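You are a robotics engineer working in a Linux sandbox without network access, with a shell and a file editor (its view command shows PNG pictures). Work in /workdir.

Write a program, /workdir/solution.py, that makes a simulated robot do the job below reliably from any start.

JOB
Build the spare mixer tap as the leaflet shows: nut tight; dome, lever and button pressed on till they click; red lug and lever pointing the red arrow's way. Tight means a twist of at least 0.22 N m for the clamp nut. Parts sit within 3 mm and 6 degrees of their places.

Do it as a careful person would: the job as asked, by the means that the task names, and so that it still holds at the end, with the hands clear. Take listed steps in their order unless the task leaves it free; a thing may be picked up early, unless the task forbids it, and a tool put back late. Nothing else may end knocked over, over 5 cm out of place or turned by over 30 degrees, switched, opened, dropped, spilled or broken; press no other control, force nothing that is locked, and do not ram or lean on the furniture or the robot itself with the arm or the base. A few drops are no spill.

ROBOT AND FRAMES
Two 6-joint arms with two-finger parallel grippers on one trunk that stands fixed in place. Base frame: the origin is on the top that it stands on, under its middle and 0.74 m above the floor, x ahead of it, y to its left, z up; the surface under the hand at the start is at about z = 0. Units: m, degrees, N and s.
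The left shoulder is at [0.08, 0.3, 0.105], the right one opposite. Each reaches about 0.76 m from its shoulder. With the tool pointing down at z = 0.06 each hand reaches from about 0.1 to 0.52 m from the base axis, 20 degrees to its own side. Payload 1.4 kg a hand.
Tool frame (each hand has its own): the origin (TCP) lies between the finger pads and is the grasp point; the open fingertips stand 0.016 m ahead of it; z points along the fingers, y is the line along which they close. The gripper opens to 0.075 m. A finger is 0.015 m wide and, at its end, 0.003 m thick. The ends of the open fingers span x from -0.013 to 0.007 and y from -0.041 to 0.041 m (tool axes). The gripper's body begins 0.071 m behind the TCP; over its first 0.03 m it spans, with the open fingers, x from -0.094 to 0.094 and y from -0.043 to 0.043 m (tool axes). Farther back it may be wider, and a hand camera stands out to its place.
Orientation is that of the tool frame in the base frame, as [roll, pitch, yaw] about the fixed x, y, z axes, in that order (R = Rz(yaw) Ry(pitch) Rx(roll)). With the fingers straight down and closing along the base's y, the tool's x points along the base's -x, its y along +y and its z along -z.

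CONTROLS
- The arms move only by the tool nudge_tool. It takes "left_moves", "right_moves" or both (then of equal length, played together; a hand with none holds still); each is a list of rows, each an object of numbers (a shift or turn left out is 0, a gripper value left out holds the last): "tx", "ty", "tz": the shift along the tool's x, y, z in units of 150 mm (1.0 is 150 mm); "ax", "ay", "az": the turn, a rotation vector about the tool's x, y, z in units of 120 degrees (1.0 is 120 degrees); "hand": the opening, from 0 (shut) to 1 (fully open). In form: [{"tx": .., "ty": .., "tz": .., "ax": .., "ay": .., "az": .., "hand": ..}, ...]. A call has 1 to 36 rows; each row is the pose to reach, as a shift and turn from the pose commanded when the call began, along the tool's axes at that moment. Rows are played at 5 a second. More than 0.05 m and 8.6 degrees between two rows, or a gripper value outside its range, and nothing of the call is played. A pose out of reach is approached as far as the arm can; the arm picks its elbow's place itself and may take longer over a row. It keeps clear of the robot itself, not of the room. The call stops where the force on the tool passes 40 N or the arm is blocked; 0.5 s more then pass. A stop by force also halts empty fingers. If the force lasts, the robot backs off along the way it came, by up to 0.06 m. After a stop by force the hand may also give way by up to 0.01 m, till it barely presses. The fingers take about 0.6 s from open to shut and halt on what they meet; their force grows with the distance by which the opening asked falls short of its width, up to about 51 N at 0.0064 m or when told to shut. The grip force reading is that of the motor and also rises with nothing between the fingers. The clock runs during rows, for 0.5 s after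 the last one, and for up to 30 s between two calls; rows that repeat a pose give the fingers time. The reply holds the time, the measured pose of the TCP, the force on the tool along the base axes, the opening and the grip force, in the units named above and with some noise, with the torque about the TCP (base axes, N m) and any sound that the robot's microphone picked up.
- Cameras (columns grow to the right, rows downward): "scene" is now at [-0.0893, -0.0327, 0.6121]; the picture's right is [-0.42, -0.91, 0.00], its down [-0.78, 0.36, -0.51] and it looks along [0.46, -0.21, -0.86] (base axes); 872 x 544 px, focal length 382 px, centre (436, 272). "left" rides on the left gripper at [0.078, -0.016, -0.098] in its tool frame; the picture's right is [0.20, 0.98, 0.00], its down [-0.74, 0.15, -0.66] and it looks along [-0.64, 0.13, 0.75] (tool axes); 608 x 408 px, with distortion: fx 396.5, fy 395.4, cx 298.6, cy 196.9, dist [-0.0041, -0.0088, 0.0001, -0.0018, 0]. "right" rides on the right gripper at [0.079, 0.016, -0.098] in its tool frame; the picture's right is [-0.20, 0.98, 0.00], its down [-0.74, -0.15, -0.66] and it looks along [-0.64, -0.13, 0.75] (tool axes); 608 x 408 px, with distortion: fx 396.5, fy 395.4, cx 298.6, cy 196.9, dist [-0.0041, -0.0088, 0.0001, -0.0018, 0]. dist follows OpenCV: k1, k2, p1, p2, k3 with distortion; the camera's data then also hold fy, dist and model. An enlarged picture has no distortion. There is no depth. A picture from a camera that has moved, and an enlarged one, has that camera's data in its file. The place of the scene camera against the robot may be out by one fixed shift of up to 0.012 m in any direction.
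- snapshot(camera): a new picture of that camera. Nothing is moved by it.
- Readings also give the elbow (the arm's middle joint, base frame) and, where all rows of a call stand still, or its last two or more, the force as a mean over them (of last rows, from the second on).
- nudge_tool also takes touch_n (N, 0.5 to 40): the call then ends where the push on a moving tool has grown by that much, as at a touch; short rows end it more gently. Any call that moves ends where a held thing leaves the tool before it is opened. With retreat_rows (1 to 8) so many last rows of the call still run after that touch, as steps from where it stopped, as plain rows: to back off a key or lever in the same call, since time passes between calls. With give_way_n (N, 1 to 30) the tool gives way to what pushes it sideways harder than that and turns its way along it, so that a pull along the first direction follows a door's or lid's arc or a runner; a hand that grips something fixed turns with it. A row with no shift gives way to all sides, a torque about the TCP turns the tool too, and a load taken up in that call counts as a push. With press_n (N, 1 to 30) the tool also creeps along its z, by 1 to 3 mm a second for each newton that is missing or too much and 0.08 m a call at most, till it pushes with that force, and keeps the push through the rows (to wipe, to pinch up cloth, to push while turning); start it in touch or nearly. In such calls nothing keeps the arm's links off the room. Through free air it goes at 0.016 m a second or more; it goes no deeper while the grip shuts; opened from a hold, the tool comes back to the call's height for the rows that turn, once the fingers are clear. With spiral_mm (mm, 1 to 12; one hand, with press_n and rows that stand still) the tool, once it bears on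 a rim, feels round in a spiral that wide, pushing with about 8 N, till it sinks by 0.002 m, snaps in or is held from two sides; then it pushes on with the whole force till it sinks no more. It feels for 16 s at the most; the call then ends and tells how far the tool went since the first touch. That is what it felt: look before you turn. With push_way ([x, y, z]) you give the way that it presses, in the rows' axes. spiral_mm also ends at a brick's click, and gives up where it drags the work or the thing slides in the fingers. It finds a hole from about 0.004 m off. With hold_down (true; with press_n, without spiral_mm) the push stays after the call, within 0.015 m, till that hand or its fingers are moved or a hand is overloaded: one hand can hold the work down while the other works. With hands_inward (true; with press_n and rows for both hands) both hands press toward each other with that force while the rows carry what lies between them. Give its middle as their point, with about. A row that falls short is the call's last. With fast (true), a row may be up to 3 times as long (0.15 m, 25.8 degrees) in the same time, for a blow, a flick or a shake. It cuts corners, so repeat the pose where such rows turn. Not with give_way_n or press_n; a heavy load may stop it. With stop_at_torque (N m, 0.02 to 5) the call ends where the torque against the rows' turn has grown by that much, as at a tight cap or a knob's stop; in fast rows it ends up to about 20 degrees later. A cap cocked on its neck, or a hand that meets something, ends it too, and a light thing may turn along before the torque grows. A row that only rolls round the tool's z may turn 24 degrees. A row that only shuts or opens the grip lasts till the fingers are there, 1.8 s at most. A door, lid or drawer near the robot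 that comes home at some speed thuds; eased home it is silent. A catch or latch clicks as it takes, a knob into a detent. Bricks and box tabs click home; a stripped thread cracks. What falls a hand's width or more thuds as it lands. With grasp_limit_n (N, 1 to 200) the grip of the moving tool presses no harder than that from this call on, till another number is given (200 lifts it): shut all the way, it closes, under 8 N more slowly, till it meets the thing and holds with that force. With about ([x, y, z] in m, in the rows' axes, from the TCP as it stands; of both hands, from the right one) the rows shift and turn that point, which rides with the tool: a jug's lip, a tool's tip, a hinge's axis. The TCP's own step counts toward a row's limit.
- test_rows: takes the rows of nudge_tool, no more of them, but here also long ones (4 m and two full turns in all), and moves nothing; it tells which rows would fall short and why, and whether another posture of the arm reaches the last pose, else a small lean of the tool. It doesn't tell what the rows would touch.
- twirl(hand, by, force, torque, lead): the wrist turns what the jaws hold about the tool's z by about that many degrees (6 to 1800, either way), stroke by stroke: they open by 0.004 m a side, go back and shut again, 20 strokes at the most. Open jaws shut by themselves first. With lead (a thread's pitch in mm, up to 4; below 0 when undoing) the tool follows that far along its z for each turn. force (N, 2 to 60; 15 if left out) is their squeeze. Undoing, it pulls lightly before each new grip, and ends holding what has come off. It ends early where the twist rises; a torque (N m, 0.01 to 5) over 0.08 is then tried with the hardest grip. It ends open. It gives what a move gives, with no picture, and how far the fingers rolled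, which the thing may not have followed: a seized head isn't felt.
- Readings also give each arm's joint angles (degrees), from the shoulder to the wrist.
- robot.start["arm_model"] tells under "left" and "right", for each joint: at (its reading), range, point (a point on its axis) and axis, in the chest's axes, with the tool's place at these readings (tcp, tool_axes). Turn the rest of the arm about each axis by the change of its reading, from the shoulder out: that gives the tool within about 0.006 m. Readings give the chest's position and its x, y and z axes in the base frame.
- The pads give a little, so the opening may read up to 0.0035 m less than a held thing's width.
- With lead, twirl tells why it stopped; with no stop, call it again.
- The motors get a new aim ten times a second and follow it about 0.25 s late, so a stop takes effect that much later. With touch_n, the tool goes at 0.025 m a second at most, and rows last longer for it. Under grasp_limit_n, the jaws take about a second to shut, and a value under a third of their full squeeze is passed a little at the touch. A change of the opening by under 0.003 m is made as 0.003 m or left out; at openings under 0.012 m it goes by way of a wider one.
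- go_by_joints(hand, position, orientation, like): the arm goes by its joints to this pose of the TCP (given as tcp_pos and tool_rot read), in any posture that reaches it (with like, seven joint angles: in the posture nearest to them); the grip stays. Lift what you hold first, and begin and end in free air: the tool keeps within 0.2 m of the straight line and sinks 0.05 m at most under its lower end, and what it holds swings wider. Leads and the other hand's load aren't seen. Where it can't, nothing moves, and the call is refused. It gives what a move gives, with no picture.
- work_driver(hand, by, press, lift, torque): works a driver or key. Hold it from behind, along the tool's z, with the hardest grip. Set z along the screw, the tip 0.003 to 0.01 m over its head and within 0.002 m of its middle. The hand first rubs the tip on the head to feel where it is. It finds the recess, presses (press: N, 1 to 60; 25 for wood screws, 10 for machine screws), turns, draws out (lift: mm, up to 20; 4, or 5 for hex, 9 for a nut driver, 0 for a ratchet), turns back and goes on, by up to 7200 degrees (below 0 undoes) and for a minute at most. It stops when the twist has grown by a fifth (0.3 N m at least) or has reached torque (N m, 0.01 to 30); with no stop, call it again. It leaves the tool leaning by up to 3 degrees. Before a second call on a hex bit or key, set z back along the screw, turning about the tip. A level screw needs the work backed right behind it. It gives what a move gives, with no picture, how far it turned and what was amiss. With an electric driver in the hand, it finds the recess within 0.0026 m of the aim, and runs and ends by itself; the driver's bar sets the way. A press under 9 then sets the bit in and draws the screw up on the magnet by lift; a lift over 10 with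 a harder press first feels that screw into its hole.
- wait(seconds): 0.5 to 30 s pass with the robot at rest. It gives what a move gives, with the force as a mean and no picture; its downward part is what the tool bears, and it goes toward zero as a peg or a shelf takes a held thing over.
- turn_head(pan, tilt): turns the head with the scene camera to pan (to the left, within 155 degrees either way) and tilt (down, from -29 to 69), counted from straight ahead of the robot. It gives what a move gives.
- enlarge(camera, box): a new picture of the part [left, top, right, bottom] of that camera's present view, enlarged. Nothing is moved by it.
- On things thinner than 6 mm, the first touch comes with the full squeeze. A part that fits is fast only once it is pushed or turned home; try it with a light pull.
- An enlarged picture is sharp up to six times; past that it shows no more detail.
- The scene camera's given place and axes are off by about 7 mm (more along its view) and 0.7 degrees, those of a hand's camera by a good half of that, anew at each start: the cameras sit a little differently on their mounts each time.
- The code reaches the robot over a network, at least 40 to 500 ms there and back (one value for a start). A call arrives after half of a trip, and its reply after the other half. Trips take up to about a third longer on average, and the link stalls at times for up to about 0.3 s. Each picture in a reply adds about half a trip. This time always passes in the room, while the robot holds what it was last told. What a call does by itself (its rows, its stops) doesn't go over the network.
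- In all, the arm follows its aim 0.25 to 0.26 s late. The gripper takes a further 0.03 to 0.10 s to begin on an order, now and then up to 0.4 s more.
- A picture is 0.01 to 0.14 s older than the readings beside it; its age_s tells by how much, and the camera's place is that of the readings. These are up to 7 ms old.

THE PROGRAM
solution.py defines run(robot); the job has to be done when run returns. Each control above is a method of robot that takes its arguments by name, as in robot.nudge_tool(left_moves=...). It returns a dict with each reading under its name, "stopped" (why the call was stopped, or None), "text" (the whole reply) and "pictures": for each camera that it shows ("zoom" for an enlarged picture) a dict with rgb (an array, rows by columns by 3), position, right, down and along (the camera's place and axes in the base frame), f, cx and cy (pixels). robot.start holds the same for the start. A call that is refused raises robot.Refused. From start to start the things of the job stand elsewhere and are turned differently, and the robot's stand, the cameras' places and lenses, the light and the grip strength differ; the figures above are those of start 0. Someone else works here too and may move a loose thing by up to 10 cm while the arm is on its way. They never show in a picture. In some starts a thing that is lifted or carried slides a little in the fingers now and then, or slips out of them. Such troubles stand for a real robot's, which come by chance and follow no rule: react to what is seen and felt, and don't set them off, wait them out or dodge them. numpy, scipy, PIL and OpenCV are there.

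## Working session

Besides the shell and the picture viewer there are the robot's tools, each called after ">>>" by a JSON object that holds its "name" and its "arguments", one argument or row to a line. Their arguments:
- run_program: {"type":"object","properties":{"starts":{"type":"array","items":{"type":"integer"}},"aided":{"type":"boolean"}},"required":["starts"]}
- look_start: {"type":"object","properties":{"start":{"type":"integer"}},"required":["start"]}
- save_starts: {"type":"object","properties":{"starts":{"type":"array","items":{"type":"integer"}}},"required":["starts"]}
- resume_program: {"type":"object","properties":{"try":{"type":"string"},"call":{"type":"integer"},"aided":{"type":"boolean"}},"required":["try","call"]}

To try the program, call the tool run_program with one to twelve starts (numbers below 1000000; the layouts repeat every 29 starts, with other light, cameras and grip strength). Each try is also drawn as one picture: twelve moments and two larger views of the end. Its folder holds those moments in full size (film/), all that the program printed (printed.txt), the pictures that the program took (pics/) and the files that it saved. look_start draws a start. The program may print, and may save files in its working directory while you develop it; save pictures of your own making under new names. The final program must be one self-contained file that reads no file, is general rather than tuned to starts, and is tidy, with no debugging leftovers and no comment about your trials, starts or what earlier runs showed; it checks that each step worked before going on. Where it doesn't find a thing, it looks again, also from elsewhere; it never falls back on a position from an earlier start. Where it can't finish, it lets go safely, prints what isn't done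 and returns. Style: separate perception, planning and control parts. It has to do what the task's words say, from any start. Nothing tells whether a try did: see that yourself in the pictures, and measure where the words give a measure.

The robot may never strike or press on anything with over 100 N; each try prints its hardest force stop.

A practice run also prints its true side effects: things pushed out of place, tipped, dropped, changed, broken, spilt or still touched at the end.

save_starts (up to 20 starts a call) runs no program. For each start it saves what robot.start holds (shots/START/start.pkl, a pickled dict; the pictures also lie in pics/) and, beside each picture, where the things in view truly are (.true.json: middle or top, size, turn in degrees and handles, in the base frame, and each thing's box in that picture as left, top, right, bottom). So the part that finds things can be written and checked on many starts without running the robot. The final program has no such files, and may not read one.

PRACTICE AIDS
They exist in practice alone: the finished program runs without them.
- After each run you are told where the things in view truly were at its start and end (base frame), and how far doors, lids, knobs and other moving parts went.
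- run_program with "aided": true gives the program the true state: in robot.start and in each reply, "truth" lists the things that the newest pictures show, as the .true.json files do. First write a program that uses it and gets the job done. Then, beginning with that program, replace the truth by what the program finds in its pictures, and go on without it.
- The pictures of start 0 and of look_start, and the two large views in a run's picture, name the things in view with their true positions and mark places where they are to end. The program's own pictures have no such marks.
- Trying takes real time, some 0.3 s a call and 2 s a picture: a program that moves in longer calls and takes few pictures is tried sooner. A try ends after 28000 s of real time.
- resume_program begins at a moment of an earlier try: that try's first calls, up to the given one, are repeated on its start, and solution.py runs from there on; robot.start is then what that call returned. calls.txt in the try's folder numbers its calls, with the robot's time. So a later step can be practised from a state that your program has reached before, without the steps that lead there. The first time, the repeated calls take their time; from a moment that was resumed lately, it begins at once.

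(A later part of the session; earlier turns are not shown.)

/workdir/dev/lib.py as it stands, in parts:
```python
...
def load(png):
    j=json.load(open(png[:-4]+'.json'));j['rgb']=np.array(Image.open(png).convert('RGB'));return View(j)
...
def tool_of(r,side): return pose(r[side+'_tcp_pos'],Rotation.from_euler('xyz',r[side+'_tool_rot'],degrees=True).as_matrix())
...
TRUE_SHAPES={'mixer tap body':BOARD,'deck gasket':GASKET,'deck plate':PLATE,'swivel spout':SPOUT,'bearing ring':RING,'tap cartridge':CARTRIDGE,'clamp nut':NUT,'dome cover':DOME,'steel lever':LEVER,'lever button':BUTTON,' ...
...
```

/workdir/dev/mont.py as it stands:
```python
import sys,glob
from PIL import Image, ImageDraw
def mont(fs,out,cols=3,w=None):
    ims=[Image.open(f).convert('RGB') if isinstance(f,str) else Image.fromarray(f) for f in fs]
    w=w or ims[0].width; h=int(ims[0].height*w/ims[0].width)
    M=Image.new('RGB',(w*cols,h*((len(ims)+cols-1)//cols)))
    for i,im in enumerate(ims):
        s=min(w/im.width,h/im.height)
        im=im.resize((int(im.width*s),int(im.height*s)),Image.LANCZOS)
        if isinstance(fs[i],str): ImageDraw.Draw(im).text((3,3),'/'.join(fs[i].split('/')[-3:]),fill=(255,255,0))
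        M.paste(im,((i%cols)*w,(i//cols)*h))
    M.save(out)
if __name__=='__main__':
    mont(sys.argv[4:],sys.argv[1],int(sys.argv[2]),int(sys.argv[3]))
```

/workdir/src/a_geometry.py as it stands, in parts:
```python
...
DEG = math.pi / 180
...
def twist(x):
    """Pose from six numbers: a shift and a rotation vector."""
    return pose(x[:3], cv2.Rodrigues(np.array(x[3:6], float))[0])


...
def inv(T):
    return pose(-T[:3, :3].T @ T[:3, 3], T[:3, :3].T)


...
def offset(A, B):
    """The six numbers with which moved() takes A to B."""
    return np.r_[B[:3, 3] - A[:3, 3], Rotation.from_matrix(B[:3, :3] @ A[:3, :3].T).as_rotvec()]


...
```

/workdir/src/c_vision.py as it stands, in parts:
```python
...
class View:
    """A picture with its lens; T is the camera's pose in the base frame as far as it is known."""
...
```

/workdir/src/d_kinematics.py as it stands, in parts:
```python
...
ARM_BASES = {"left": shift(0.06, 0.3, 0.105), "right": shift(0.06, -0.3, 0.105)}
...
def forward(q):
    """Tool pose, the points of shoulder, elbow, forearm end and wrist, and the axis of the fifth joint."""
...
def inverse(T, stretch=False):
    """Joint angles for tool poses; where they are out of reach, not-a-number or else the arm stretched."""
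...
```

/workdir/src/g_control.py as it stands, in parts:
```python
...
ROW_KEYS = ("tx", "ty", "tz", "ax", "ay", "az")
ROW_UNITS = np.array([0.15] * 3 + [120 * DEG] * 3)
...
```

```bash
cd /workdir/runs; cut -c1-190 008_start24/printed.txt | head -120; ls 008_start24
```

```text
   [3 6s] fingers miss [-0.38 -0.02 -1.19  0.42  0.19  0.49] F [-0.4 -0.6  0. ] M [-0.01 -0.01  0.  ] op 75.0 0.1
   [5 8s] fingers miss [-0.08 -0.02 -1.49  0.31  0.25  0.32] F [ 0.4  1.1 -0.2] M [ 0.01 -0.02 -0.01] op 19.5 0.1
[6 8s] mount [-2.53  5.1   1.86  0.01 -0.04 -0.27]
[8 11s] board 0.90 221 [ 3.1   4.28 -1.21  1.63 -1.92  1.57]
[10 16s] board 0.91 215 [-1.8   3.34 -1.13  2.01  0.68  0.81]
[12 19s] board 0.95 227 [-1.6  -0.21  0.34 -0.32  0.13  0.02]
[14 22s] board 0.90 196 [-0.34 -0.63  0.32 -0.31 -0.17 -0.15]
[16 25s] board 0.90 214 [-0.18  1.74  3.11 -0.23  0.39  0.07]
left [ 0.89  2.95 -1.43  0.19 -1.3  -0.12] [-0.    0.69  0.47  0.04  0.13 -2.54] [ 0.7  -0.21 -0.63  0.06 -0.45  0.05]
   [18 30s] fingers miss [-0.08 -1.68 -0.39 -0.43 -0.02 -0.62] F [-0.3 -0.3  0.1] M [ 0.    0.01 -0.02] op 75.0 0.0
   [20 32s] fingers miss [ 0.52 -1.88 -0.69 -0.28  0.13 -0.16] F [-0.2  0.3  0.6] M [0.02 0.07 0.02] op 19.5 0.1
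[21 32s] mount [-3.59  3.63 -4.63 -0.42  0.06  0.11]
[23 37s] board 0.93 215 [-0.79  4.08  2.51  0.51  0.08 -1.96]
[25 40s] board 0.92 274 [-0.17  3.39  0.98 -0.84 -0.77  0.79]
[27 44s] board 0.90 237 [-2.97 -1.57  1.28  0.09  0.01  0.17]
[29 50s] board 0.93 262 [ 0.29  1.26 -2.    0.33 -0.01 -0.3 ]
[31 52s] board 0.92 201 [-0.11  0.32 -0.99  0.12 -0.1   0.18]
right [ 0.01 -4.95  1.08 -1.13 -0.59 -0.63] [-0.    0.08  0.26 -0.37  2.75  1.05] [ 0.55  0.35 -0.41  0.06 -0.13 -0.11]
== gasket left 1.028709205671663 False
[34 60s] locate 0.90 163 [0.55 0.18 0.97 0.09 0.06 0.17]
   [38 65s] settled miss [ 0.19 -0.72 -0.57 -0.08  0.   -0.14] F [-0.1  0.2  0.5] M [0.02 0.01 0.01] op 72.0 0.0
   [39 67s] fingers miss [ 0.38 -1.01 -0.27 -0.11 -0.09 -0.44] F [ 1.6  1.  -0.5] M [0.02 0.02 0.  ] op 55.4 17.7
[42 72s] fitlook 0.94 0.97 part [-0.16 -0.22  0.28 -0.2   0.1  -0.29] tap [-0.67 -0.28  0.76 -0.05  0.04 -0.02]
   [45 76s] settled miss [-0.04 -1.44  0.91  0.02 -0.25 -0.32] F [ 0.8 -0.4 -0.3] M [0.01 0.03 0.05] op 55.4 17.7
[46 76s] fitlook 0.96 1.00 part [ 0.03 -0.03  0.03 -0.12  0.    0.07] tap [-0.51 -0.37  0.87 -0.07  0.04 -0.03]
   [49 79s] settled miss [ 0.03  0.14 -0.08 -0.07  0.13 -0.11] F [-1.  -0.5 -1.1] M [ 0.01  0.02 -0.03] op 55.4 17.8
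[50 79s] fitlook 0.95 0.73 part [-0.02 -0.01 -0.   -0.08  0.02  0.05] tap [ 0.6  -0.31  0.4  -0.04 -0.01  0.03]
   [53 82s] settled miss [-0.35 -0.03 -0.59 -0.08  0.26  0.22] F [-1.   0.6 -0.7] M [-0.01  0.02 -0.01] op 55.4 17.4
[54 82s] fitlook 0.94 0.97 part [-0.04 -0.01  0.04 -0.01  0.01  0.01] tap [ 0.   -0.22  0.42 -0.03  0.01  0.02]
   [55 84s] lower want 80.1 got 81.4 miss [ 0.2  -0.59  1.15 -0.28 -0.04 -0.12] F [-1.5 -0.5 -0.6] M [ 0.05 -0.04  0.02] op 55.4 17.8
   [56 87s] lower want 6.5 got 6.9 miss [-0.2  -0.36  0.21 -0.38 -0.04 -0.12] F [0.2 0.6 0.4] M [0.04 0.01 0.01] op 55.4 17.2
   [57 88s] lower want 3.5 got 3.2 miss [-0.69 -0.81 -0.49 -0.37 -0.13 -0.17] F [ 0.5 -0.4  0.3] M [0.01 0.03 0.05] op 55.4 17.6
   [59 90s] fingers miss [-0.1  -0.3   0.2  -0.1   0.08 -0.05] F [-0.7  0.5 -0.3] M [0.07 0.02 0.01] op 72.5 0.1
   truth deck gasket [0.32, 0.121, 0.043] -86.0 0 [0.041, 0.045] {}
== deck plate left 0.853760603847355 False
[64 96s] locate 1.00 239 [-0.62  2.53  2.84  0.2  -0.06  0.4 ]
   [67 100s] settled miss [ 0.07  0.03  0.05 -0.   -0.04  0.01] F [-0.1  0.5  0.3] M [ 0.03 -0.04  0.02] op 72.5 0.1
   [68 101s] fingers miss [-0.13  0.23  0.05  0.01  0.27  0.07] F [-0.7 -0.5  0. ] M [ 0.02 -0.03  0.  ] op 54.6 50.6
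[71 107s] fitlook 0.88 0.98 part [-1.87 -0.38  1.78 -0.14 -0.44  0.79] tap [-0.73 -0.05  0.13 -0.    0.04 -0.03]
   [74 110s] settled miss [ 0.22  0.26  0.39 -0.05 -0.16  0.13] F [ 1.2 -0.2 -2. ] M [ 0.06 -0.01  0.01] op 54.6 51.0
[75 110s] fitlook 0.91 0.97 part [-0.15  0.    0.18 -0.09 -0.16 -0.01] tap [ 0.34 -0.31  0.45 -0.03 -0.    0.05]
   [78 114s] settled miss [ 0.28 -1.55  0.02 -0.28  0.06  0.07] F [ 1.8  0.4 -1.6] M [ 0.02 -0.05  0.  ] op 54.6 50.3
[79 114s] fitlook 0.90 1.00 part [ 0.02 -0.03  0.01 -0.07  0.01  0.04] tap [-0.36 -0.61  1.17 -0.09  0.04  0.  ]
   [82 117s] settled miss [ 1.09  1.13 -0.46  0.21 -0.32  0.03] F [-2.3 -0.5 -3. ] M [ 0.04 -0.03  0.04] op 54.6 51.0
[83 117s] fitlook 0.91 0.97 part [-0.05  0.01  0.06  0.04  0.03 -0.02] tap [ 0.56 -0.2   0.19 -0.   -0.01  0.08]
   [86 121s] settled miss [ 1.36 -0.81 -0.03  0.04 -0.04 -0.43] F [-0.3  0.9 -2.8] M [ 0.02  0.   -0.03] op 54.6 51.5
   [87 122s] lower want 76.1 got 75.8 miss [-0.69 -0.62 -0.25  0.13  0.24 -0.46] F [ 0.8  0.6 -1.7] M [0.07 0.04 0.  ] op 54.6 50.6
   [88 125s] lower want 3.0 got 5.1 miss [-0.47 -0.69  2.07  0.04 -0.05  0.17] F [-0.5  0.9 -0.9] M [0.08 0.06 0.06] op 54.6 50.7
   [89 126s] lower want 0.0 got -0.4 miss [-1.14 -1.   -0.12  0.55 -0.03 -0.23] F [-1.7 -0.1  1.7] M [-0.03 -0.12 -0.05] op 54.6 50.9
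   [91 128s] fingers miss [ 0.6  -1.7   0.87 -0.09 -0.19 -0.12] F [-0.6  0.1  0.1] M [ 0.   -0.01  0.02] op 70.6 0.0
   truth deck plate [0.32, 0.121, 0.051] -86.0 0 [0.045, 0.056] {}
== bearing ring right 0.6420453847999605 False
[97 138s] locate 0.84 333 [ 0.37 -1.51  5.09 -0.79 -0.15  0.  ]
   [100 142s] settled miss [-0.02  0.12 -0.06 -0.01  0.07  0.09] F [-0.5  0.1 -1. ] M [-0.04  0.   -0.02] op 63.6 0.1
   [101 144s] fingers miss [0.39 0.33 0.47 0.17 0.03 0.17] F [ 1.1  0.2 -0.1] M [-0.02 -0.06 -0.03] op 47.0 25.2
[104 150s] fitlook 0.70 0.90 part [-2.79  0.33  3.31  0.05 -0.58 -0.74] tap [-1.41  1.98  1.5   0.11 -0.02  0.19]
   [107 153s] settled miss [-0.68  0.92  0.55  0.24 -0.28  0.17] F [2.2 2.4 1.2] M [-0.02  0.02  0.  ] op 47.0 24.8
[108 153s] fitlook 0.74 0.89 part [-0.26 -0.04  0.35 -0.04 -0.14 -0.34] tap [-1.41  1.58  1.51  0.11 -0.    0.16]
   [111 157s] settled miss [ 1.02 -1.22 -0.38 -0.43 -0.25 -0.24] F [-1.1 -0.1  0.1] M [ 0.    0.   -0.01] op 47.0 24.4
[112 157s] fitlook 0.69 0.91 part [-0.    0.   -0.   -0.1  -0.04 -0.17] tap [ 0.04  0.71  0.5  -0.01  0.05  0.04]
   [115 160s] settled miss [ 0.74  1.52 -0.6   0.39  0.29 -0.24] F [-0.1 -0.6 -0.7] M [-0.03 -0.05 -0.02] op 47.0 24.8
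[116 160s] fitlook 0.73 0.94 part [-0.07 -0.04  0.11 -0.08 -0.02 -0.39] tap [ 0.5   0.63  0.53  0.06  0.15 -0.01]
   [119 164s] settled miss [-0.06 -1.65 -4.97 -0.35  0.36 -0.23] F [2.7 4.9 1.9] M [-0.02  0.01  0.02] op 47.0 24.6
   [120 165s] lower want 65.1 got 62.8 miss [-1.31 -0.65 -2.24 -0.07  0.24  0.04] F [1.  2.5 0.4] M [-0.02  0.05 -0.03] op 47.0 25.0
   [121 168s] lower want 4.0 got 1.6 miss [-1.81 -0.23 -2.43  0.03  0.23  0.14] F [ 1.   0.7 -1.2] M [ 0.   -0.01  0.01] op 47.0 25.0
   [122 168s] lower want 1.0 got 1.0 miss [-2.01 -0.05 -0.04  0.3   0.02  0.17] F [ 0.3 -0.3  1.1] M [-0.06  0.01  0.  ] op 47.0 25.6
   [124 171s] fingers miss [-2.71 -1.06 -2.28  0.01  0.19  0.08] F [ 0.3  0.5 -0.3] M [-0.02  0.02  0.02] op 64.0 0.0
   truth bearing ring [0.32, 0.121, 0.06] -75.0 0 [0.056, 0.064] {}
   truth bearing ring [0.46, 0.075, 0.004] -19.0 0 [0.0, 0.008] {}
== spout right 0.709211381727546 False
[130 181s] locate 0.82 238 [ 2.2  -4.15  5.34 -0.22 -0.64 -0.36]
   [134 186s] settled miss [ 0.28 -1.29 -0.91  0.05 -0.12 -0.07] F [ 3.6  0.  -0.3] M [ 0.   -0.01  0.01] op 64.0 0.0
   [135 188s] fingers miss [-1.09 -1.8  -2.09  0.23  0.24  0.01] F [0.9 0.5 0.2] M [-0.03  0.03 -0.01] op 49.1 51.4
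[138 194s] fitlook 0.43 0.91 part [ 0.6  -0.05 -1.72  0.18  1.73 -0.72] tap [-0.78  1.82  2.04  0.08 -0.02 -0.01]
   [141 198s] settled miss [-2.18 -3.81 -3.45 -1.19  0.62  0.06] F [-1.3 -3.8 -2.9] M [-0.05  0.28 -0.04] op 48.9 49.8
[142 198s] fitlook 0.39 0.93 part [ 0.58 -0.03  0.52  0.03  0.41 -0.14] tap [-0.54  1.7   1.6   0.1   0.03 -0.04]
   [145 202s] settled miss [-3.08  2.53 -2.24  0.04  0.82  0.58] F [ 1.6  3.9 -1.9] M [-0.15  0.36 -0.01] op 48.9 49.2
[146 202s] fitlook 0.38 0.88 part [ 0.21 -0.05 -0.63 -0.01  0.46 -0.08] tap [ 0.11  1.55  2.61  0.17 -0.14 -0.09]
   [149 206s] settled miss [-1.66 -0.2  -1.53 -0.34  0.36  0.3 ] F [-0.6  0.1 -3.2] M [-0.06  0.37  0.  ] op 48.9 49.5
[150 206s] fitlook 0.57 0.95 part [ 1.61 -0.13 -1.14  0.13  4.17 -0.34] tap [ 0.73  1.03  2.31  0.17 -0.11 -0.07]
   [153 210s] settled miss [ 0.3  -1.87  0.35 -0.13  0.25 -0.19] F [ 0.6  3.6 -2. ] M [-0.06  0.31  0.  ] op 48.9 49.8
   [154 211s] lower want 57.1 got 66.7 miss [ 1.43 -0.6   9.54  1.01 -0.48 -0.24] F [ 1.3  2.1 -1.7] M [-0.04  0.38  0.01] op 48.9 49.4
   [155 213s] lower want 3.0 got 40.5 miss [ 2.13 -0.13 37.15  2.25 -3.01 -0.57] F [-3.9 -3.6  6.1] M [0.01 0.13 0.01] op 48.9 49.5
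   [156 215s] lower want 0.0 got 37.2 miss [ 1.35 -0.61 36.73  2.55 -3.54 -0.28] F [-4.9 -7.3  9.1] M [0.06 0.13 0.06] op 48.9 49.3
   [158 218s] fingers miss [ 3.01  0.28  9.78  0.98 -1.35 -0.45] F [ 0.2  0.1 -1. ] M [-0.04  0.04  0.06] op 64.9 0.0
   truth swivel spout [0.411, 0.121, 0.156] 90.0 6 [0.081, 0.231] {}
== bearing ring right 0.8400463079020073 False
[163 224s] locate 0.82 291 [ 0.46 -2.53  3.1  -0.12 -0.21 -0.  ]
   [167 229s] settled miss [-2.75  0.61 -2.26 -0.37  0.39 -0.12] F [-0.6 -0.3 -0.7] M [-0.04 -0.02  0.01] op 64.9 0.0
  [168 232.4] stopped in row 1 (right hand): the held thing left the tool; the commanded pose is now the measured one stopped in row 1 (right hand): the held thing left the tool; the command
   [168 232s] fingers miss [0. 0. 0. 0. 0. 0.] F [2.2 0.1 0.2] M [0.02 0.   0.01] op 0.0 28.0
   [169 234s] fingers miss [-3.98 -0.92  1.97 -0.25  1.23 -0.12] F [-0.3  0.  -0.2] M [-0.01  0.03 -0.02] op 63.6 0.0
Traceback (most recent call last):
  File "solution.py", line 1553, in dev_main
    try: body(w)
         ~~~~^^^
  File "solution.py", line 1581, in body
    h,thing,width=fetch(w,step)
                  ~~~~~^^^^^^^^
  File "solution.py", line 1575, in fetch
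    w.take(h,thing,step.grasps.T[p.grasp],width,step.squeeze)
    ~~~~~~^^^^^^^^^^^^^^^^^^^^^^^^^^^^^^^^^^^^^^^^^^^^^^^^^^^
  File "solution.py", line 1393, in take
    raise Trouble(f"the fingers did not close on the {thing.shape.name}")
<run_path>.Trouble: the fingers did not close on the bearing ring
calls.txt
film
film.png
fit_008_board.jpg
fit_010_board.jpg
fit_012_board.jpg
fit_014_board.jpg
fit_016_board.jpg
fit_023_board.jpg
fit_025_board.jpg
fit_027_board.jpg
fit_029_board.jpg
fit_031_board.jpg
fit_034_loc.jpg
fit_042_fit.jpg
fit_046_fit.jpg
fit_050_fit.jpg
fit_054_fit.jpg
fit_064_loc.jpg
fit_071_fit.jpg
fit_075_fit.jpg
fit_079_fit.jpg
fit_083_fit.jpg
fit_097_loc.jpg
fit_104_fit.jpg
fit_108_fit.jpg
fit_112_fit.jpg
fit_116_fit.jpg
fit_130_loc.jpg
fit_138_fit.jpg
fit_142_fit.jpg
fit_146_fit.jpg
fit_150_fit.jpg
fit_163_loc.jpg
log.pkl
pics
printed.txt
solution.py
state_032_gasket.pkl
state_062_deck_plate.pkl
state_094_bearing_ring.pkl
state_127_spout.pkl
state_161_bearing_ring.pkl
```

View /workdir/runs/008_start24/film.png

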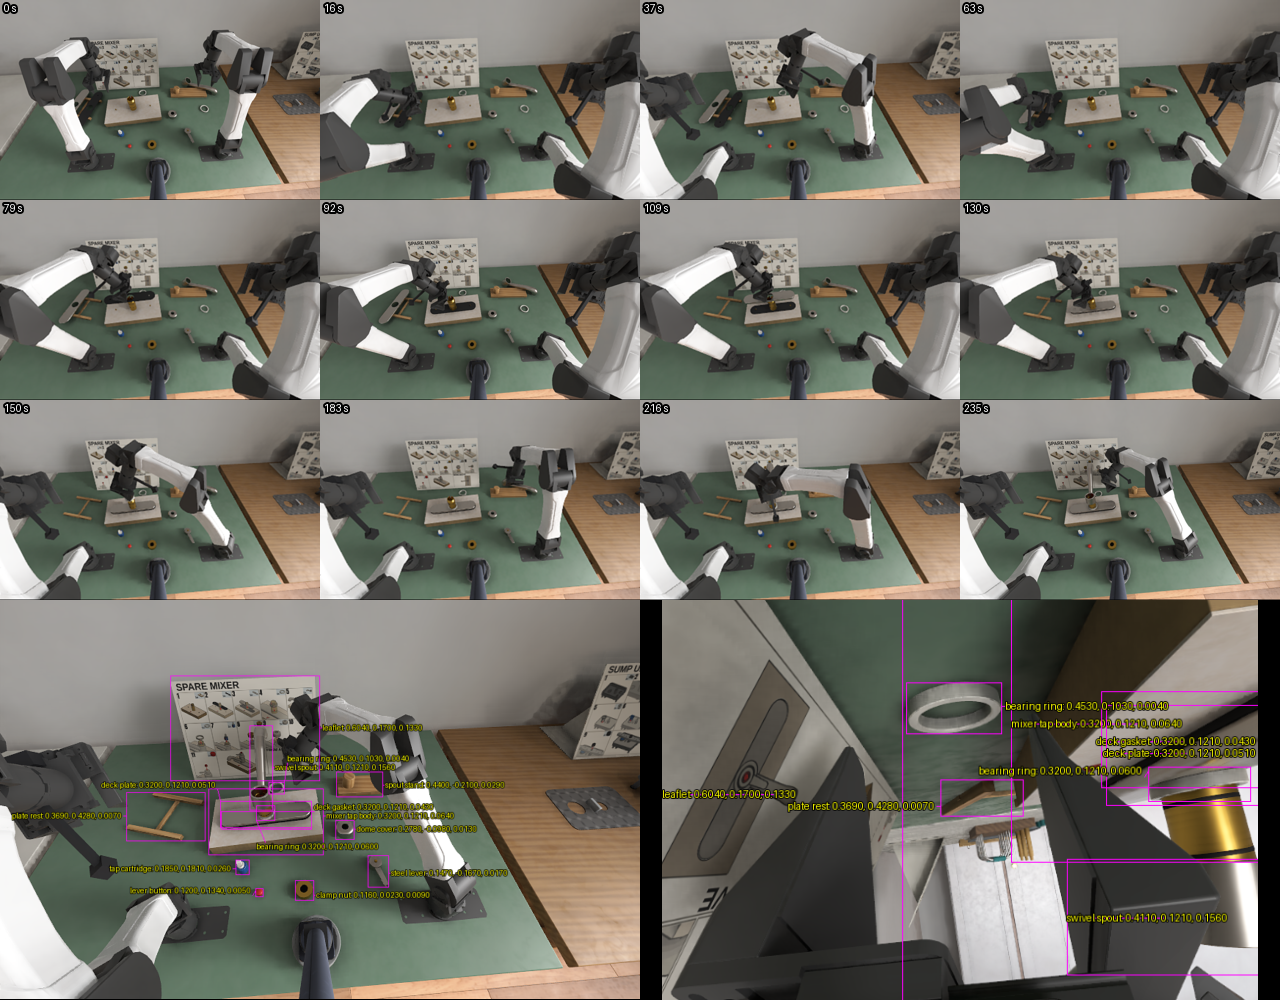

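```bash
cd /workdir/runs/008_start24; python ../../dev/mont.py /tmp/a.png 3 608 fit_034_loc.jpg fit_042_fit.jpg fit_064_loc.jpg fit_071_fit.jpg fit_097_loc.jpg fit_104_fit.jpg fit_130_loc.jpg fit_138_fit.jpg fit_163_loc.jpg
```

```text
(no output)
```

View /tmp/a.png

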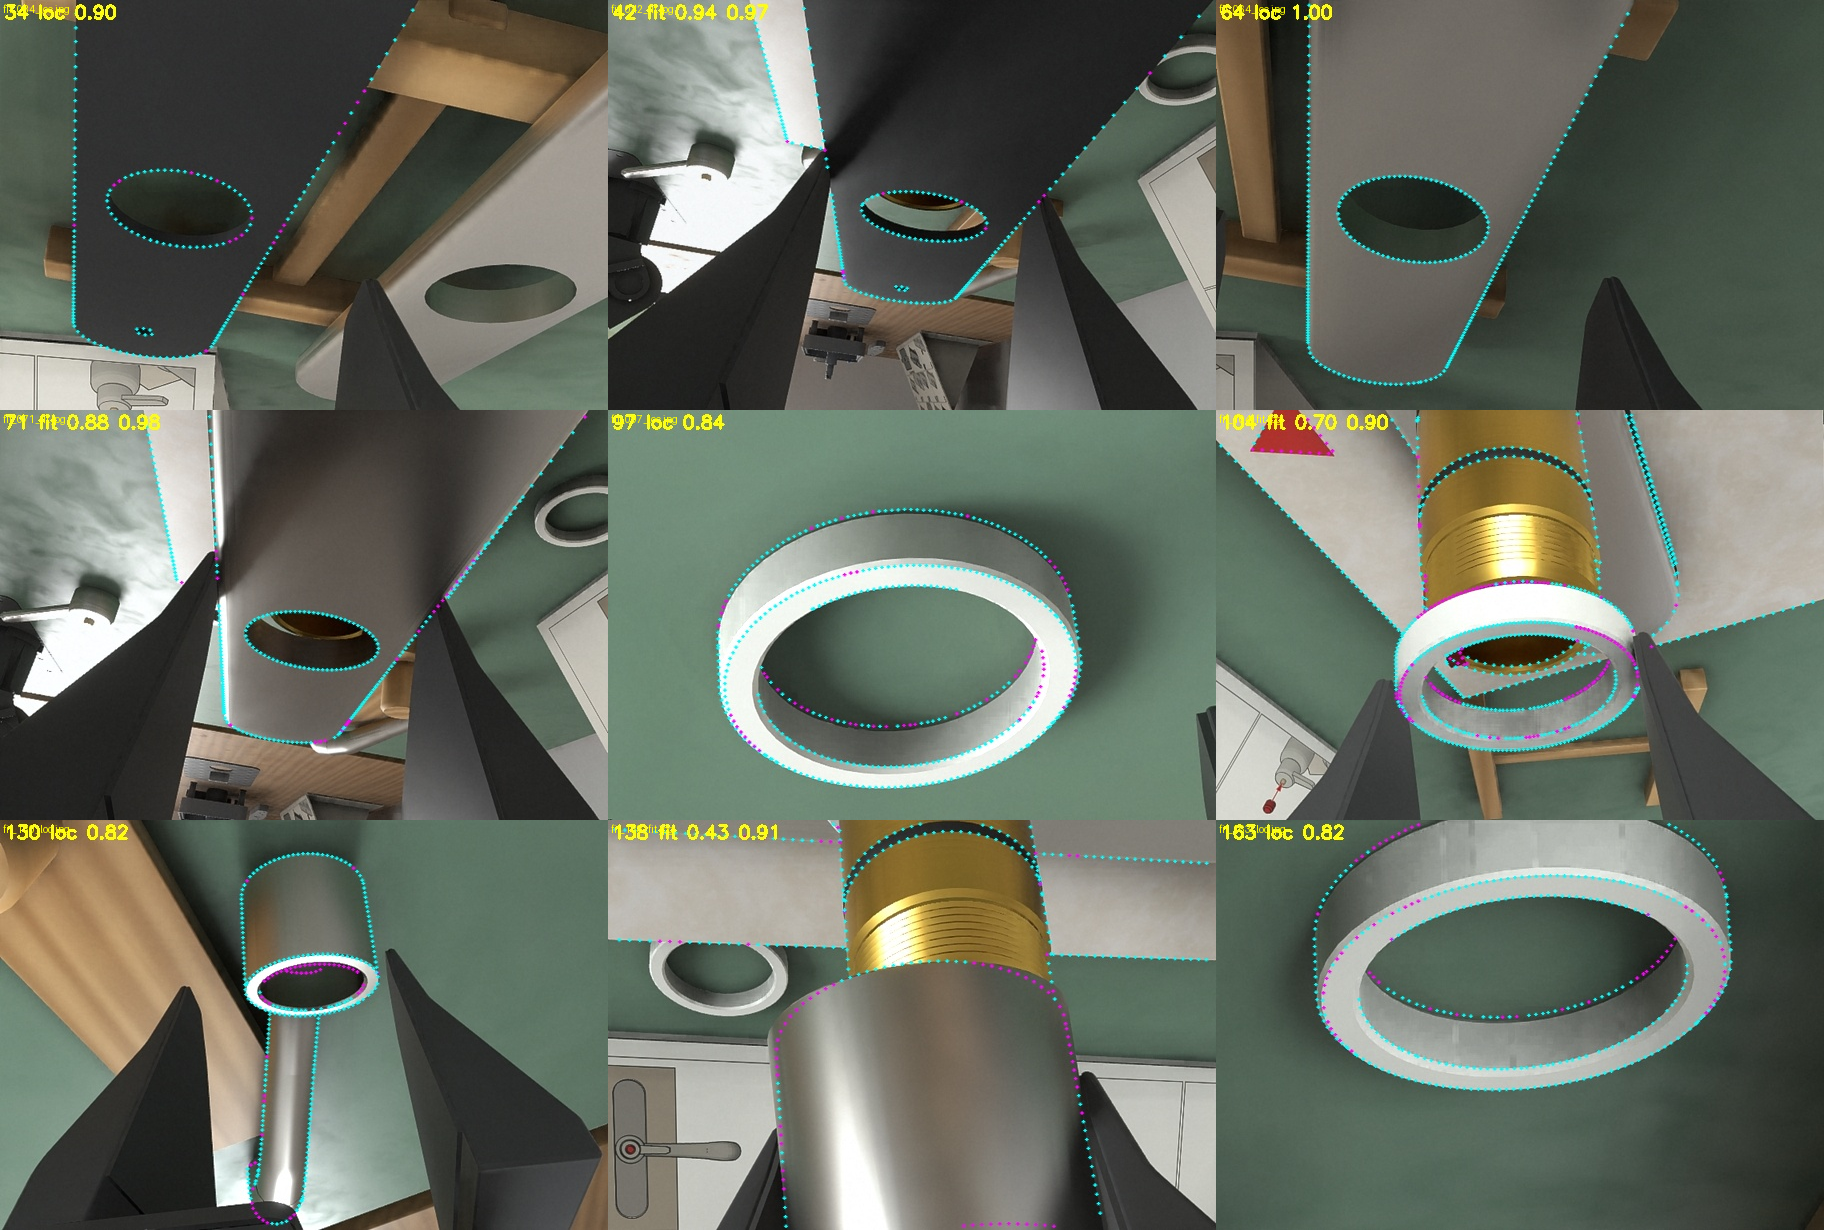

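```bash
cd /workdir/dev; cat >> lib.py <<'E'
U6=np.r_[[1e3]*3,[1/DEG]*3]
SHAPES={s.name:s for s in TRUE_SHAPES.values()}
def log(run):
    L=pickle.load(open(glob.glob(f'/workdir/runs/{run}*')[0]+'/log.pkl','rb'));return L
def view_of(e):
    p=dict(e['pic']);p['rgb']=cv2.imdecode(p['rgb'],1);v=View(p)
    if 'C' in e:v.T=e['C']
    return v
def track(L,side,start):
    """per nudge: commanded joints of all rows, measured joints after"""
    aim=tool_of(start,side);out=[];B=inv(ARM_BASES[side])
    for e in L:
        rows=e['args'].get(side+'_moves')
        if e['name']!='nudge_tool' or not rows:continue
        P=[aim@twist(np.array([r[k] for k in ROW_KEYS])*ROW_UNITS) for r in rows]
        m=tool_of(e['r'],side);out.append((e['n'],inverse(B@np.array([aim]+P),True),inverse(B@m,True),e))
        aim=m if e['r']['stopped'] else P[-1]
    return out
E
cat > v.py <<'E'
from lib import *
np.set_printoptions(precision=2)
L=log('008_start24');st=pickle.load(open('../shots/24/start.pkl','rb'))
for side in('right',):
    prev=None
    for n,c,m,e in track(L,side,st):
        if prev is not None and n>90: print(n,len(c)-1,'dcmd',(c[-1]-c[0])/DEG,'dq',(m-prev)/DEG,'cmd-q',(c[-1]-m)/DEG)
        prev=m
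E
python v.py
```

```text
96 9 dcmd [ 32.46  20.21  36.31 -39.56 -10.14  18.08] dq [ 33.8   19.95  36.7  -39.24 -10.73  18.85] cmd-q [-0.35  0.42 -0.15 -0.24 -0.02 -0.2 ]
98 3 dcmd [ -1.55   6.74   3.44 -10.43   0.12  -1.79] dq [ -1.69   6.72   3.18 -10.25  -0.22  -1.94] cmd-q [-0.21  0.44  0.11 -0.43  0.32 -0.05]
99 1 dcmd [-0.15  0.99  0.27 -1.34  0.16  0.39] dq [-0.21  0.91  0.54 -1.57  0.1   0.34] cmd-q [-0.15  0.51 -0.16 -0.19  0.38  0.  ]
100 1 dcmd [ 0.44  0.1  -0.63  0.55  0.06 -0.66] dq [ 0.16  0.44 -0.52  0.41  0.21 -0.63] cmd-q [ 0.13  0.17 -0.26 -0.05  0.23 -0.02]
101 1 dcmd [0. 0. 0. 0. 0. 0.] dq [-0.1  -0.02 -0.11  0.05  0.23 -0.11] cmd-q [ 0.24  0.19 -0.16 -0.11 -0.    0.09]
102 3 dcmd [-0.62 -2.98 -4.26  6.58 -0.45  0.52] dq [-0.42 -2.69 -4.01  6.05 -0.25  0.27] cmd-q [ 0.03 -0.1  -0.4   0.42 -0.21  0.34]
103 19 dcmd [  51.61   61.87 -102.54   41.65   20.29  -43.5 ] dq [  51.53   61.44 -102.67   41.99   19.88  -42.96] cmd-q [ 0.11  0.32 -0.28  0.08  0.2  -0.19]
105 1 dcmd [-0.43  0.99 -2.63  2.28 -0.54  0.77] dq [-0.05  0.76 -2.36  2.18 -0.25  0.48] cmd-q [-0.27  0.56 -0.54  0.18 -0.1   0.11]
106 1 dcmd [ 0.01  0.2  -0.21  0.09  0.47 -0.5 ] dq [-0.23  0.83 -0.95  0.47  0.49 -0.27] cmd-q [-0.03 -0.07  0.19 -0.2  -0.11 -0.12]
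107 1 dcmd [ 0.59 -0.86  0.95 -0.68 -0.72  0.52] dq [ 0.4  -1.11  1.6  -1.08 -0.5   0.11] cmd-q [ 0.16  0.19 -0.46  0.19 -0.34  0.29]
109 1 dcmd [-0.56  0.92 -1.39  1.27 -0.01  0.35] dq [-0.31  0.7  -1.25  1.14 -0.02  0.7 ] cmd-q [-0.09  0.4  -0.6   0.33 -0.33 -0.07]
110 1 dcmd [ 0.49 -0.46  0.46 -0.49  0.42 -0.68] dq [ 0.21 -0.17  0.33 -0.26  0.3  -0.7 ] cmd-q [ 0.19  0.12 -0.46  0.1  -0.2  -0.04]
111 1 dcmd [-0.47  0.48 -0.6   0.51 -0.61  0.68] dq [-0.1   0.31 -0.62  0.51 -0.76  0.4 ] cmd-q [-0.18  0.28 -0.44  0.11 -0.04  0.24]
113 1 dcmd [-0.15 -0.41  0.62 -0.64  0.69  0.09] dq [-0.28 -0.54  1.4  -1.14  0.55  0.35] cmd-q [-0.04  0.42 -1.23  0.61  0.1  -0.03]
114 1 dcmd [ 0.51  0.79 -1.29  1.06 -0.53 -0.62] dq [ 0.35  0.34 -0.85  0.93 -0.24 -0.68] cmd-q [ 0.11  0.87 -1.67  0.74 -0.19  0.03]
115 1 dcmd [-0.57  0.12 -0.21 -0.48  0.47  0.72] dq [-0.34  0.44 -0.57 -0.3   0.46  0.69] cmd-q [-0.12  0.55 -1.31  0.56 -0.18  0.06]
117 1 dcmd [ 0.4  -0.56  0.51  0.61 -0.65  0.17] dq [ 0.16 -0.42  0.2   0.67 -0.71  0.24] cmd-q [ 0.12  0.41 -1.    0.49 -0.13 -0.01]
118 1 dcmd [-0.51  0.56 -0.43 -0.74  0.7  -0.5 ] dq [-0.07  1.59 -2.98  0.76  0.35 -0.22] cmd-q [-0.33 -0.63  1.55 -1.    0.22 -0.3 ]
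119 1 dcmd [-0.06 -1.51  2.75 -0.95  0.02  0.47] dq [-0.19 -2.26  5.68 -2.58  0.09  0.22] cmd-q [-0.19  0.12 -1.38  0.63  0.15 -0.04]
120 3 dcmd [ 0.46 -2.99  8.81 -5.83 -0.02  0.06] dq [ 0.22 -2.65  7.51 -5.17  0.07 -0.02] cmd-q [ 0.05 -0.22 -0.08 -0.03  0.06  0.03]
121 8 dcmd [  0.15  -4.05  21.1  -17.07  -0.06   0.14] dq [  0.21  -3.75  20.58 -16.94   0.     0.12] cmd-q [-0.   -0.52  0.44 -0.17  0.    0.05]
122 1 dcmd [ 0.01 -0.03  0.73 -0.7  -0.    0.01] dq [ 0.04 -0.41  0.89 -0.83 -0.03  0.01] cmd-q [-0.04 -0.14  0.28 -0.05  0.03  0.05]
123 1 dcmd [ 0.13 -0.61  1.08 -0.72  0.18  0.04] dq [ 0.03 -0.41  0.65 -0.55  0.06 -0.  ] cmd-q [ 0.05 -0.34  0.7  -0.22  0.15  0.09]
124 1 dcmd [0. 0. 0. 0. 0. 0.] dq [ 0.11 -0.16  0.8  -0.27  0.06  0.13] cmd-q [-0.06 -0.18 -0.09  0.05  0.09 -0.04]
125 4 dcmd [-1.49 -4.3  -2.24  6.85  0.59 -1.45] dq [-1.38 -4.3  -1.42  6.18  0.31 -1.16] cmd-q [-0.17 -0.17 -0.91  0.72  0.37 -0.33]
128 14 dcmd [-23.4   -6.99   0.86   9.08  -1.04  73.13] dq [-23.49  -7.84   0.58   9.62  -0.46  72.74] cmd-q [-0.08  0.68 -0.63  0.19 -0.21  0.06]
129 13 dcmd [-24.64   3.57  15.02  -7.52 -15.54  60.98] dq [-24.57   4.2   14.37  -7.39 -15.49  60.61] cmd-q [-0.16  0.05  0.03  0.05 -0.25  0.44]
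131 3 dcmd [-0.76  2.17  4.82 -7.62 -0.23 -0.83] dq [-0.62  1.91  4.69 -7.25 -0.28 -0.2 ] cmd-q [-0.3   0.32  0.16 -0.32 -0.2  -0.18]
132 1 dcmd [-0.02  0.85 -0.95 -0.37 -0.01  0.47] dq [-0.2   0.8  -0.32 -0.69  0.02  0.09] cmd-q [-0.12  0.37 -0.47  0.   -0.23  0.2 ]
133 1 dcmd [ 0.54  0.15 -0.38  0.73 -0.03  0.  ] dq [ 0.39  0.25 -0.82  0.81 -0.06  0.19] cmd-q [ 0.03  0.26 -0.03 -0.08 -0.2   0.01]
134 1 dcmd [-0.57 -0.46  0.68 -0.72  0.42 -0.55] dq [-0.39 -0.12  0.68 -0.81  0.08 -0.29] cmd-q [-0.14 -0.08 -0.02  0.01  0.15 -0.25]
135 1 dcmd [0. 0. 0. 0. 0. 0.] dq [-0.14  0.05  0.15  0.13  0.25 -0.18] cmd-q [-0.01 -0.13 -0.17 -0.12 -0.1  -0.07]
136 3 dcmd [-0.07 -0.87 -4.79  5.65  0.01 -0.07] dq [ 0.05  0.   -3.91  4.95  0.01  0.02] cmd-q [-0.13 -1.   -1.05  0.58 -0.1  -0.15]
137 23 dcmd [ 55.77   8.49 -35.76  11.55 -13.49 -73.79] dq [ 55.15   7.2  -36.67  13.16 -12.62 -73.6 ] cmd-q [ 0.49  0.29 -0.13 -1.03 -0.97 -0.34]
139 3 dcmd [ 0.74 -2.62  4.56 -4.74 -1.62  1.06] dq [ 0.81 -2.7   5.48 -4.26 -2.03  0.43] cmd-q [ 0.42  0.37 -1.06 -1.51 -0.56  0.29]
140 1 dcmd [ 0.01  0.78 -1.46 -0.23  0.61  0.19] dq [-0.    1.03 -1.84  1.26  0.28  0.31] cmd-q [ 0.43  0.13 -0.68 -3.   -0.23  0.16]
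141 2 dcmd [ 0.01 -0.84  0.81 -0.75 -0.02 -0.46] dq [ 0.04 -0.39  0.69 -0.55 -0.   -0.14] cmd-q [ 0.4  -0.32 -0.56 -3.2  -0.25 -0.16]
143 2 dcmd [-0.   -0.66  0.82 -0.76 -0.6   0.55] dq [ 0.2  -0.8   1.52 -1.36 -0.18  0.13] cmd-q [ 0.2  -0.17 -1.27 -2.61 -0.67  0.25]
144 1 dcmd [-0.57  0.49 -0.99  0.   -0.02  0.02] dq [-0.23  0.29 -0.49  0.29  0.24  0.25] cmd-q [-0.14  0.03 -1.77 -2.89 -0.93  0.02]
145 1 dcmd [ 0.42 -0.54 -0.2   0.   -0.21 -0.58] dq [ 0.2   0.35 -0.79 -0.36  0.58 -0.28] cmd-q [ 0.08 -0.85 -1.19 -2.54 -1.73 -0.29]
147 2 dcmd [-0.48 -1.06  1.98 -1.02 -1.11  0.44] dq [-0.21 -0.96  2.19 -1.73 -0.91  0.57] cmd-q [-0.18 -0.95 -1.4  -1.83 -1.93 -0.42]
148 1 dcmd [ 0.48 -0.16 -0.8   0.7  -0.29 -0.81] dq [-0.   -0.03 -0.88  1.02 -0.17 -0.71] cmd-q [ 0.3  -1.08 -1.32 -2.16 -2.05 -0.52]
149 1 dcmd [ 0.08 -0.14  0.7  -0.7  -0.16  0.55] dq [ 0.19 -0.02  0.32 -0.33  0.04  0.07] cmd-q [ 0.19 -1.2  -0.94 -2.52 -2.25 -0.03]
151 3 dcmd [ 0.72 -5.11  9.73 -8.15 -2.82 -0.06] dq [ 0.67 -4.37  9.11 -7.72 -2.31  0.26] cmd-q [ 0.24 -1.93 -0.32 -2.95 -2.76 -0.35]
152 1 dcmd [ 0.03 -0.61  0.51  0.   -0.   -0.64] dq [ 0.16 -0.91  1.27 -0.42 -0.44 -0.38] cmd-q [ 0.11 -1.63 -1.07 -2.53 -2.32 -0.61]
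153 1 dcmd [-0.5   0.52 -0.9   0.   -0.    0.47] dq [-0.31  0.06 -0.68  0.07  0.03  0.17] cmd-q [-0.08 -1.18 -1.29 -2.6  -2.34 -0.32]
154 3 dcmd [ 0.03 -1.13  4.78 -3.64 -0.02  0.03] dq [ 0.01 -1.39  3.8  -3.74 -0.15  0.01] cmd-q [-0.06 -0.91 -0.31 -2.5  -2.2  -0.3 ]
155 7 dcmd [  0.53  -0.33  13.45 -12.68  -0.07   0.12] dq [  0.68  -2.95  11.67 -10.97  -2.01  -0.03] cmd-q [-0.21  1.71  1.47 -4.21 -0.26 -0.15]
156 4 dcmd [ 0.03  1.42  1.6   1.47  0.84 -0.02] dq [ 0.16 -0.77  2.2  -2.06 -0.23 -0.32] cmd-q [-0.33  3.9   0.87 -0.68  0.8   0.15]
157 2 dcmd [ 0.47 -5.17 -1.81 -1.52 -3.   -0.38] dq [-0.05 -0.14 -0.19  0.01 -0.11 -0.11] cmd-q [ 0.18 -1.12 -0.76 -2.21 -2.09 -0.12]
158 1 dcmd [0. 0. 0. 0. 0. 0.] dq [ 0.03 -0.71 -0.02 -0.46 -0.79  0.04] cmd-q [ 0.15 -0.41 -0.74 -1.75 -1.3  -0.15]
159 4 dcmd [ 2.58 -6.12 -1.45  6.65 -2.43  2.24] dq [ 2.58 -5.93 -2.14  4.79 -3.41  1.92] cmd-q [ 0.15 -0.6  -0.05  0.1  -0.32  0.17]
162 14 dcmd [-34.15  31.29 -24.66  11.86  63.99 -99.68] dq [-33.87  30.32 -24.65  11.79  63.31 -99.46] cmd-q [-0.13  0.37 -0.07  0.17  0.36 -0.05]
164 3 dcmd [ 3.04  2.35  2.54 -6.87 -1.44  3.47] dq [ 2.74  2.47  2.16 -6.2  -0.59  2.96] cmd-q [ 0.17  0.25  0.32 -0.49 -0.48  0.47]
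165 3 dcmd [0.3  1.55 1.09 1.16 1.69 0.88] dq [0.33 1.31 1.66 0.39 1.12 1.14] cmd-q [ 0.14  0.48 -0.26  0.28  0.08  0.21]
166 1 dcmd [-0.42  0.43 -0.66  0.57  0.4  -0.5 ] dq [-0.25  0.41 -0.4   0.49  0.13 -0.33] cmd-q [-0.03  0.5  -0.52  0.35  0.35  0.04]
167 1 dcmd [0.58 0.1  0.46 0.17 0.3  0.57] dq [0.5  0.08 0.55 0.07 0.18 0.62] cmd-q [ 0.06  0.52 -0.61  0.46  0.47 -0.01]
168 1 dcmd [0. 0. 0. 0. 0. 0.] dq [-0.02  0.19 -0.04 -0.07  0.5  -0.05] cmd-q [ 0.07  0.33 -0.57  0.52 -0.03  0.04]
169 1 dcmd [0. 0. 0. 0. 0. 0.] dq [ 0.02  0.08 -0.67  1.53  0.45  0.34] cmd-q [-0.02 -0.08  0.67 -1.53 -0.45 -0.34]
170 3 dcmd [-3.43 -3.18 -3.2   8.1   0.95 -4.06] dq [-3.3  -2.34 -3.26  7.15  0.36 -4.25] cmd-q [-0.15 -0.91  0.73 -0.58  0.14 -0.15]
```

```bash
cd /workdir/dev; cat > v.py <<'E'
from lib import *
np.set_printoptions(precision=2)
for run,s in(('008_start24',24),('008_start27',27)):
  L=log(run);st=pickle.load(open(f'../shots/{s}/start.pkl','rb'))
  for side in('left','right'):
    for n,c,m,e in track(L,side,st):
        if n<len(L) and L[n]['name'] in('enlarge','snapshot') and L[n].get('side')==side and n>30:
            m2=inverse(inv(ARM_BASES[side])@tool_of(L[n]['r'],side))
            print(n,side[0],'%.2f'%(L[n]['r']['time_s']-e['r']['time_s']),L[n]['pic']['age_s'],'last',(c[-1]-c[-2])/DEG,'cmd-q',(c[-1]-m)/DEG,'then',(m2-m)/DEG,offset(forward(m)[0],forward(m2)[0])[:3]*1e3)
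E
python v.py
```

```text
Traceback (most recent call last):
  File "/workdir/dev/v.py", line 8, in <module>
    m2=inverse(inv(ARM_BASES[side])@tool_of(L[n]['r'],side))
                                    ~~~~~~~^^^^^^^^^^^^^^^^
  File "/workdir/dev/lib.py", line 57, in tool_of
    def tool_of(r,side): return pose(r[side+'_tcp_pos'],Rotation.from_euler('xyz',r[side+'_tool_rot'],degrees=True).as_matrix())
                                     ~^^^^^^^^^^^^^^^^^
KeyError: 'left_tcp_pos'
```

```bash
cd /workdir/dev; cat > v.py <<'E'
from lib import *
L=log('008_start24')
for n in (5,33,41,59,60):print(n,L[n]['name'],{k:(v if k!='truth' else len(v)) for k,v in L[n]['r'].items()},{k:v for k,v in L[n].get('pic',{}).items() if k!='rgb'})
print(L[56]['r']['text'])
E
python v.py
```

```text
5 snapshot {'stopped': None, 'text': 'taken', 'taken': '', 'truth': 13} {'position': array([0.0895, 0.2944, 0.2863]), 'right': array([-0.56  ,  0.819 , -0.1247]), 'down': array([0.0695, 0.1964, 0.9781]), 'along': array([ 0.8255,  0.5391, -0.167 ]), 'f': 396.5, 'cx': 298.6, 'cy': 196.9, 'fy': 395.4, 'dist': array([-0.0041, -0.0088,  0.0001, -0.0018,  0.    ]), 'model': 'radial', 'age_s': 0.045}
33 enlarge {'stopped': None, 'text': '1.77 times; it has an f, cx and cy of its own', '1.77 times; it has an f, cx and cy of its own': '', 'truth': 14} {'position': array([0.1939, 0.4168, 0.1157]), 'right': array([ 0.1363,  0.9874, -0.0804]), 'down': array([0.342 , 0.0293, 0.9392]), 'along': array([ 0.9297, -0.1556, -0.3337]), 'f': 702.7, 'cx': 201.1, 'cy': 353.3, 'age_s': 0.037}
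41 enlarge {'stopped': None, 'text': '1.24 times; it has an f, cx and cy of its own', '1.24 times; it has an f, cx and cy of its own': '', 'truth': 14} {'position': array([0.304 , 0.2623, 0.1941]), 'right': array([ 0.9744,  0.2049, -0.0931]), 'down': array([ 0.1514, -0.2907,  0.9447]), 'along': array([ 0.1664, -0.9346, -0.3143]), 'f': 491.0, 'cx': 342.5, 'cy': 246.6, 'age_s': 0.028}
59 nudge_tool {'stopped': None, 'text': "time_s: 91.6\nleft_tcp_pos: [0.3204, 0.1667, 0.0998]\nleft_tool_rot: [179.1, 31.6, 90.9]\nleft_force: [-0.4, 0.6, -1.7]\nleft_moment: [0.03, -0.02, 0.04]\nleft_opening: 0.0725\nleft_gripper_force: 0.0\nleft_joint angles: [18.0, -3.3, 0.0, 114.3, 56.8, 60.7, -67.6]\nleft_elbow: [0.064, 0.2991, 0.369]\nright_tcp_pos: [0.1905, -0.3625, 0.2636]\nright_tool_rot: [-179.9, 40.1, 154.5]\nright_force: [-0.7, -0.6, 0.2]\nright_moment: [-0.01, 0.0, -0.01]\nright_opening: 0.0745\nright_gripper_force: 0.1\nright_joint angles: [-25.5, -42.3, 0.0, 102.0, 80.2, 90.1, 0.0]\nright_elbow: [-0.0817, -0.232, 0.3]\nleft joints allow a turn about the tool's z of: [50.0, -200.0]\nchest position: [0.0001, -0.0002, 0.105]\nchest axes: [[1.0, 0.0, 0.0], [0.0, 1.0, 0.0], [0.0, 0.0, 1.0]]\nhead pan, tilt: [-3.5, 52.9]", 'time_s': 91.6, 'left_tcp_pos': [0.3204, 0.1667, 0.0998], 'left_tool_rot': [179.1, 31.6, 90.9], 'left_force': [-0.4, 0.6, -1.7], 'left_moment': [0.03, -0.02, 0.04], 'left_opening': 0.0725, 'left_gripper_force': 0.0, 'left_joint angles': [18.0, -3.3, 0.0, 114.3, 56.8, 60.7, -67.6], 'left_elbow': [0.064, 0.2991, 0.369], 'right_tcp_pos': [0.1905, -0.3625, 0.2636], 'right_tool_rot': [-179.9, 40.1, 154.5], 'right_force': [-0.7, -0.6, 0.2], 'right_moment': [-0.01, 0.0, -0.01], 'right_opening': 0.0745, 'right_gripper_force': 0.1, 'right_joint angles': [-25.5, -42.3, 0.0,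 102.0, 80.2, 90.1, 0.0], 'right_elbow': [-0.0817, -0.232, 0.3], "left joints allow a turn about the tool's z of": [50.0, -200.0], 'chest position': [0.0001, -0.0002, 0.105], 'chest axes': [[1.0, 0.0, 0.0], [0.0, 1.0, 0.0], [0.0, 0.0, 1.0]], 'head pan, tilt': [-3.5, 52.9], 'truth': 14} {}
60 enlarge {'stopped': None, 'text': '1.40 times; it has an f, cx and cy of its own', '1.40 times; it has an f, cx and cy of its own': '', 'truth': 14} {'position': array([0.3021, 0.2847, 0.1419]), 'right': array([ 0.976 ,  0.1957, -0.095 ]), 'down': array([ 0.1485, -0.2804,  0.9483]), 'along': array([ 0.1589, -0.9398, -0.3028]), 'f': 554.7, 'cx': 348.2, 'cy': 166.5, 'age_s': 0.045}
time_s: 87.9
left_tcp_pos: [0.3211, 0.1431, 0.0607]
left_tool_rot: [179.1, 31.3, 90.8]
left_force: [0.5, -0.4, 0.3]
left_moment: [0.01, 0.03, 0.05]
left_opening: 0.0554
left_gripper_force: 17.6
left_joint angles: [22.8, -0.1, 0.0, 120.4, 45.2, 62.0, -62.5]
left_elbow: [0.078, 0.292, 0.369]
right_tcp_pos: [0.1905, -0.3625, 0.2637]
right_tool_rot: [-179.9, 40.1, 154.5]
right_force: [0.8, -0.1, -0.5]
right_moment: [-0.01, -0.01, 0.0]
right_opening: 0.0745
right_gripper_force: 0.1
right_joint angles: [-25.5, -42.3, 0.0, 102.0, 80.2, 90.1, 0.0]
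right_elbow: [-0.0817, -0.232, 0.3]
left joints allow a turn about the tool's z of: [50.0, -190.0]
chest position: [0.0001, -0.0002, 0.105]
chest axes: [[1.0, 0.0, 0.0], [0.0, 1.0, 0.0], [0.0, 0.0, 1.0]]
head pan, tilt: [-3.5, 52.9]
```

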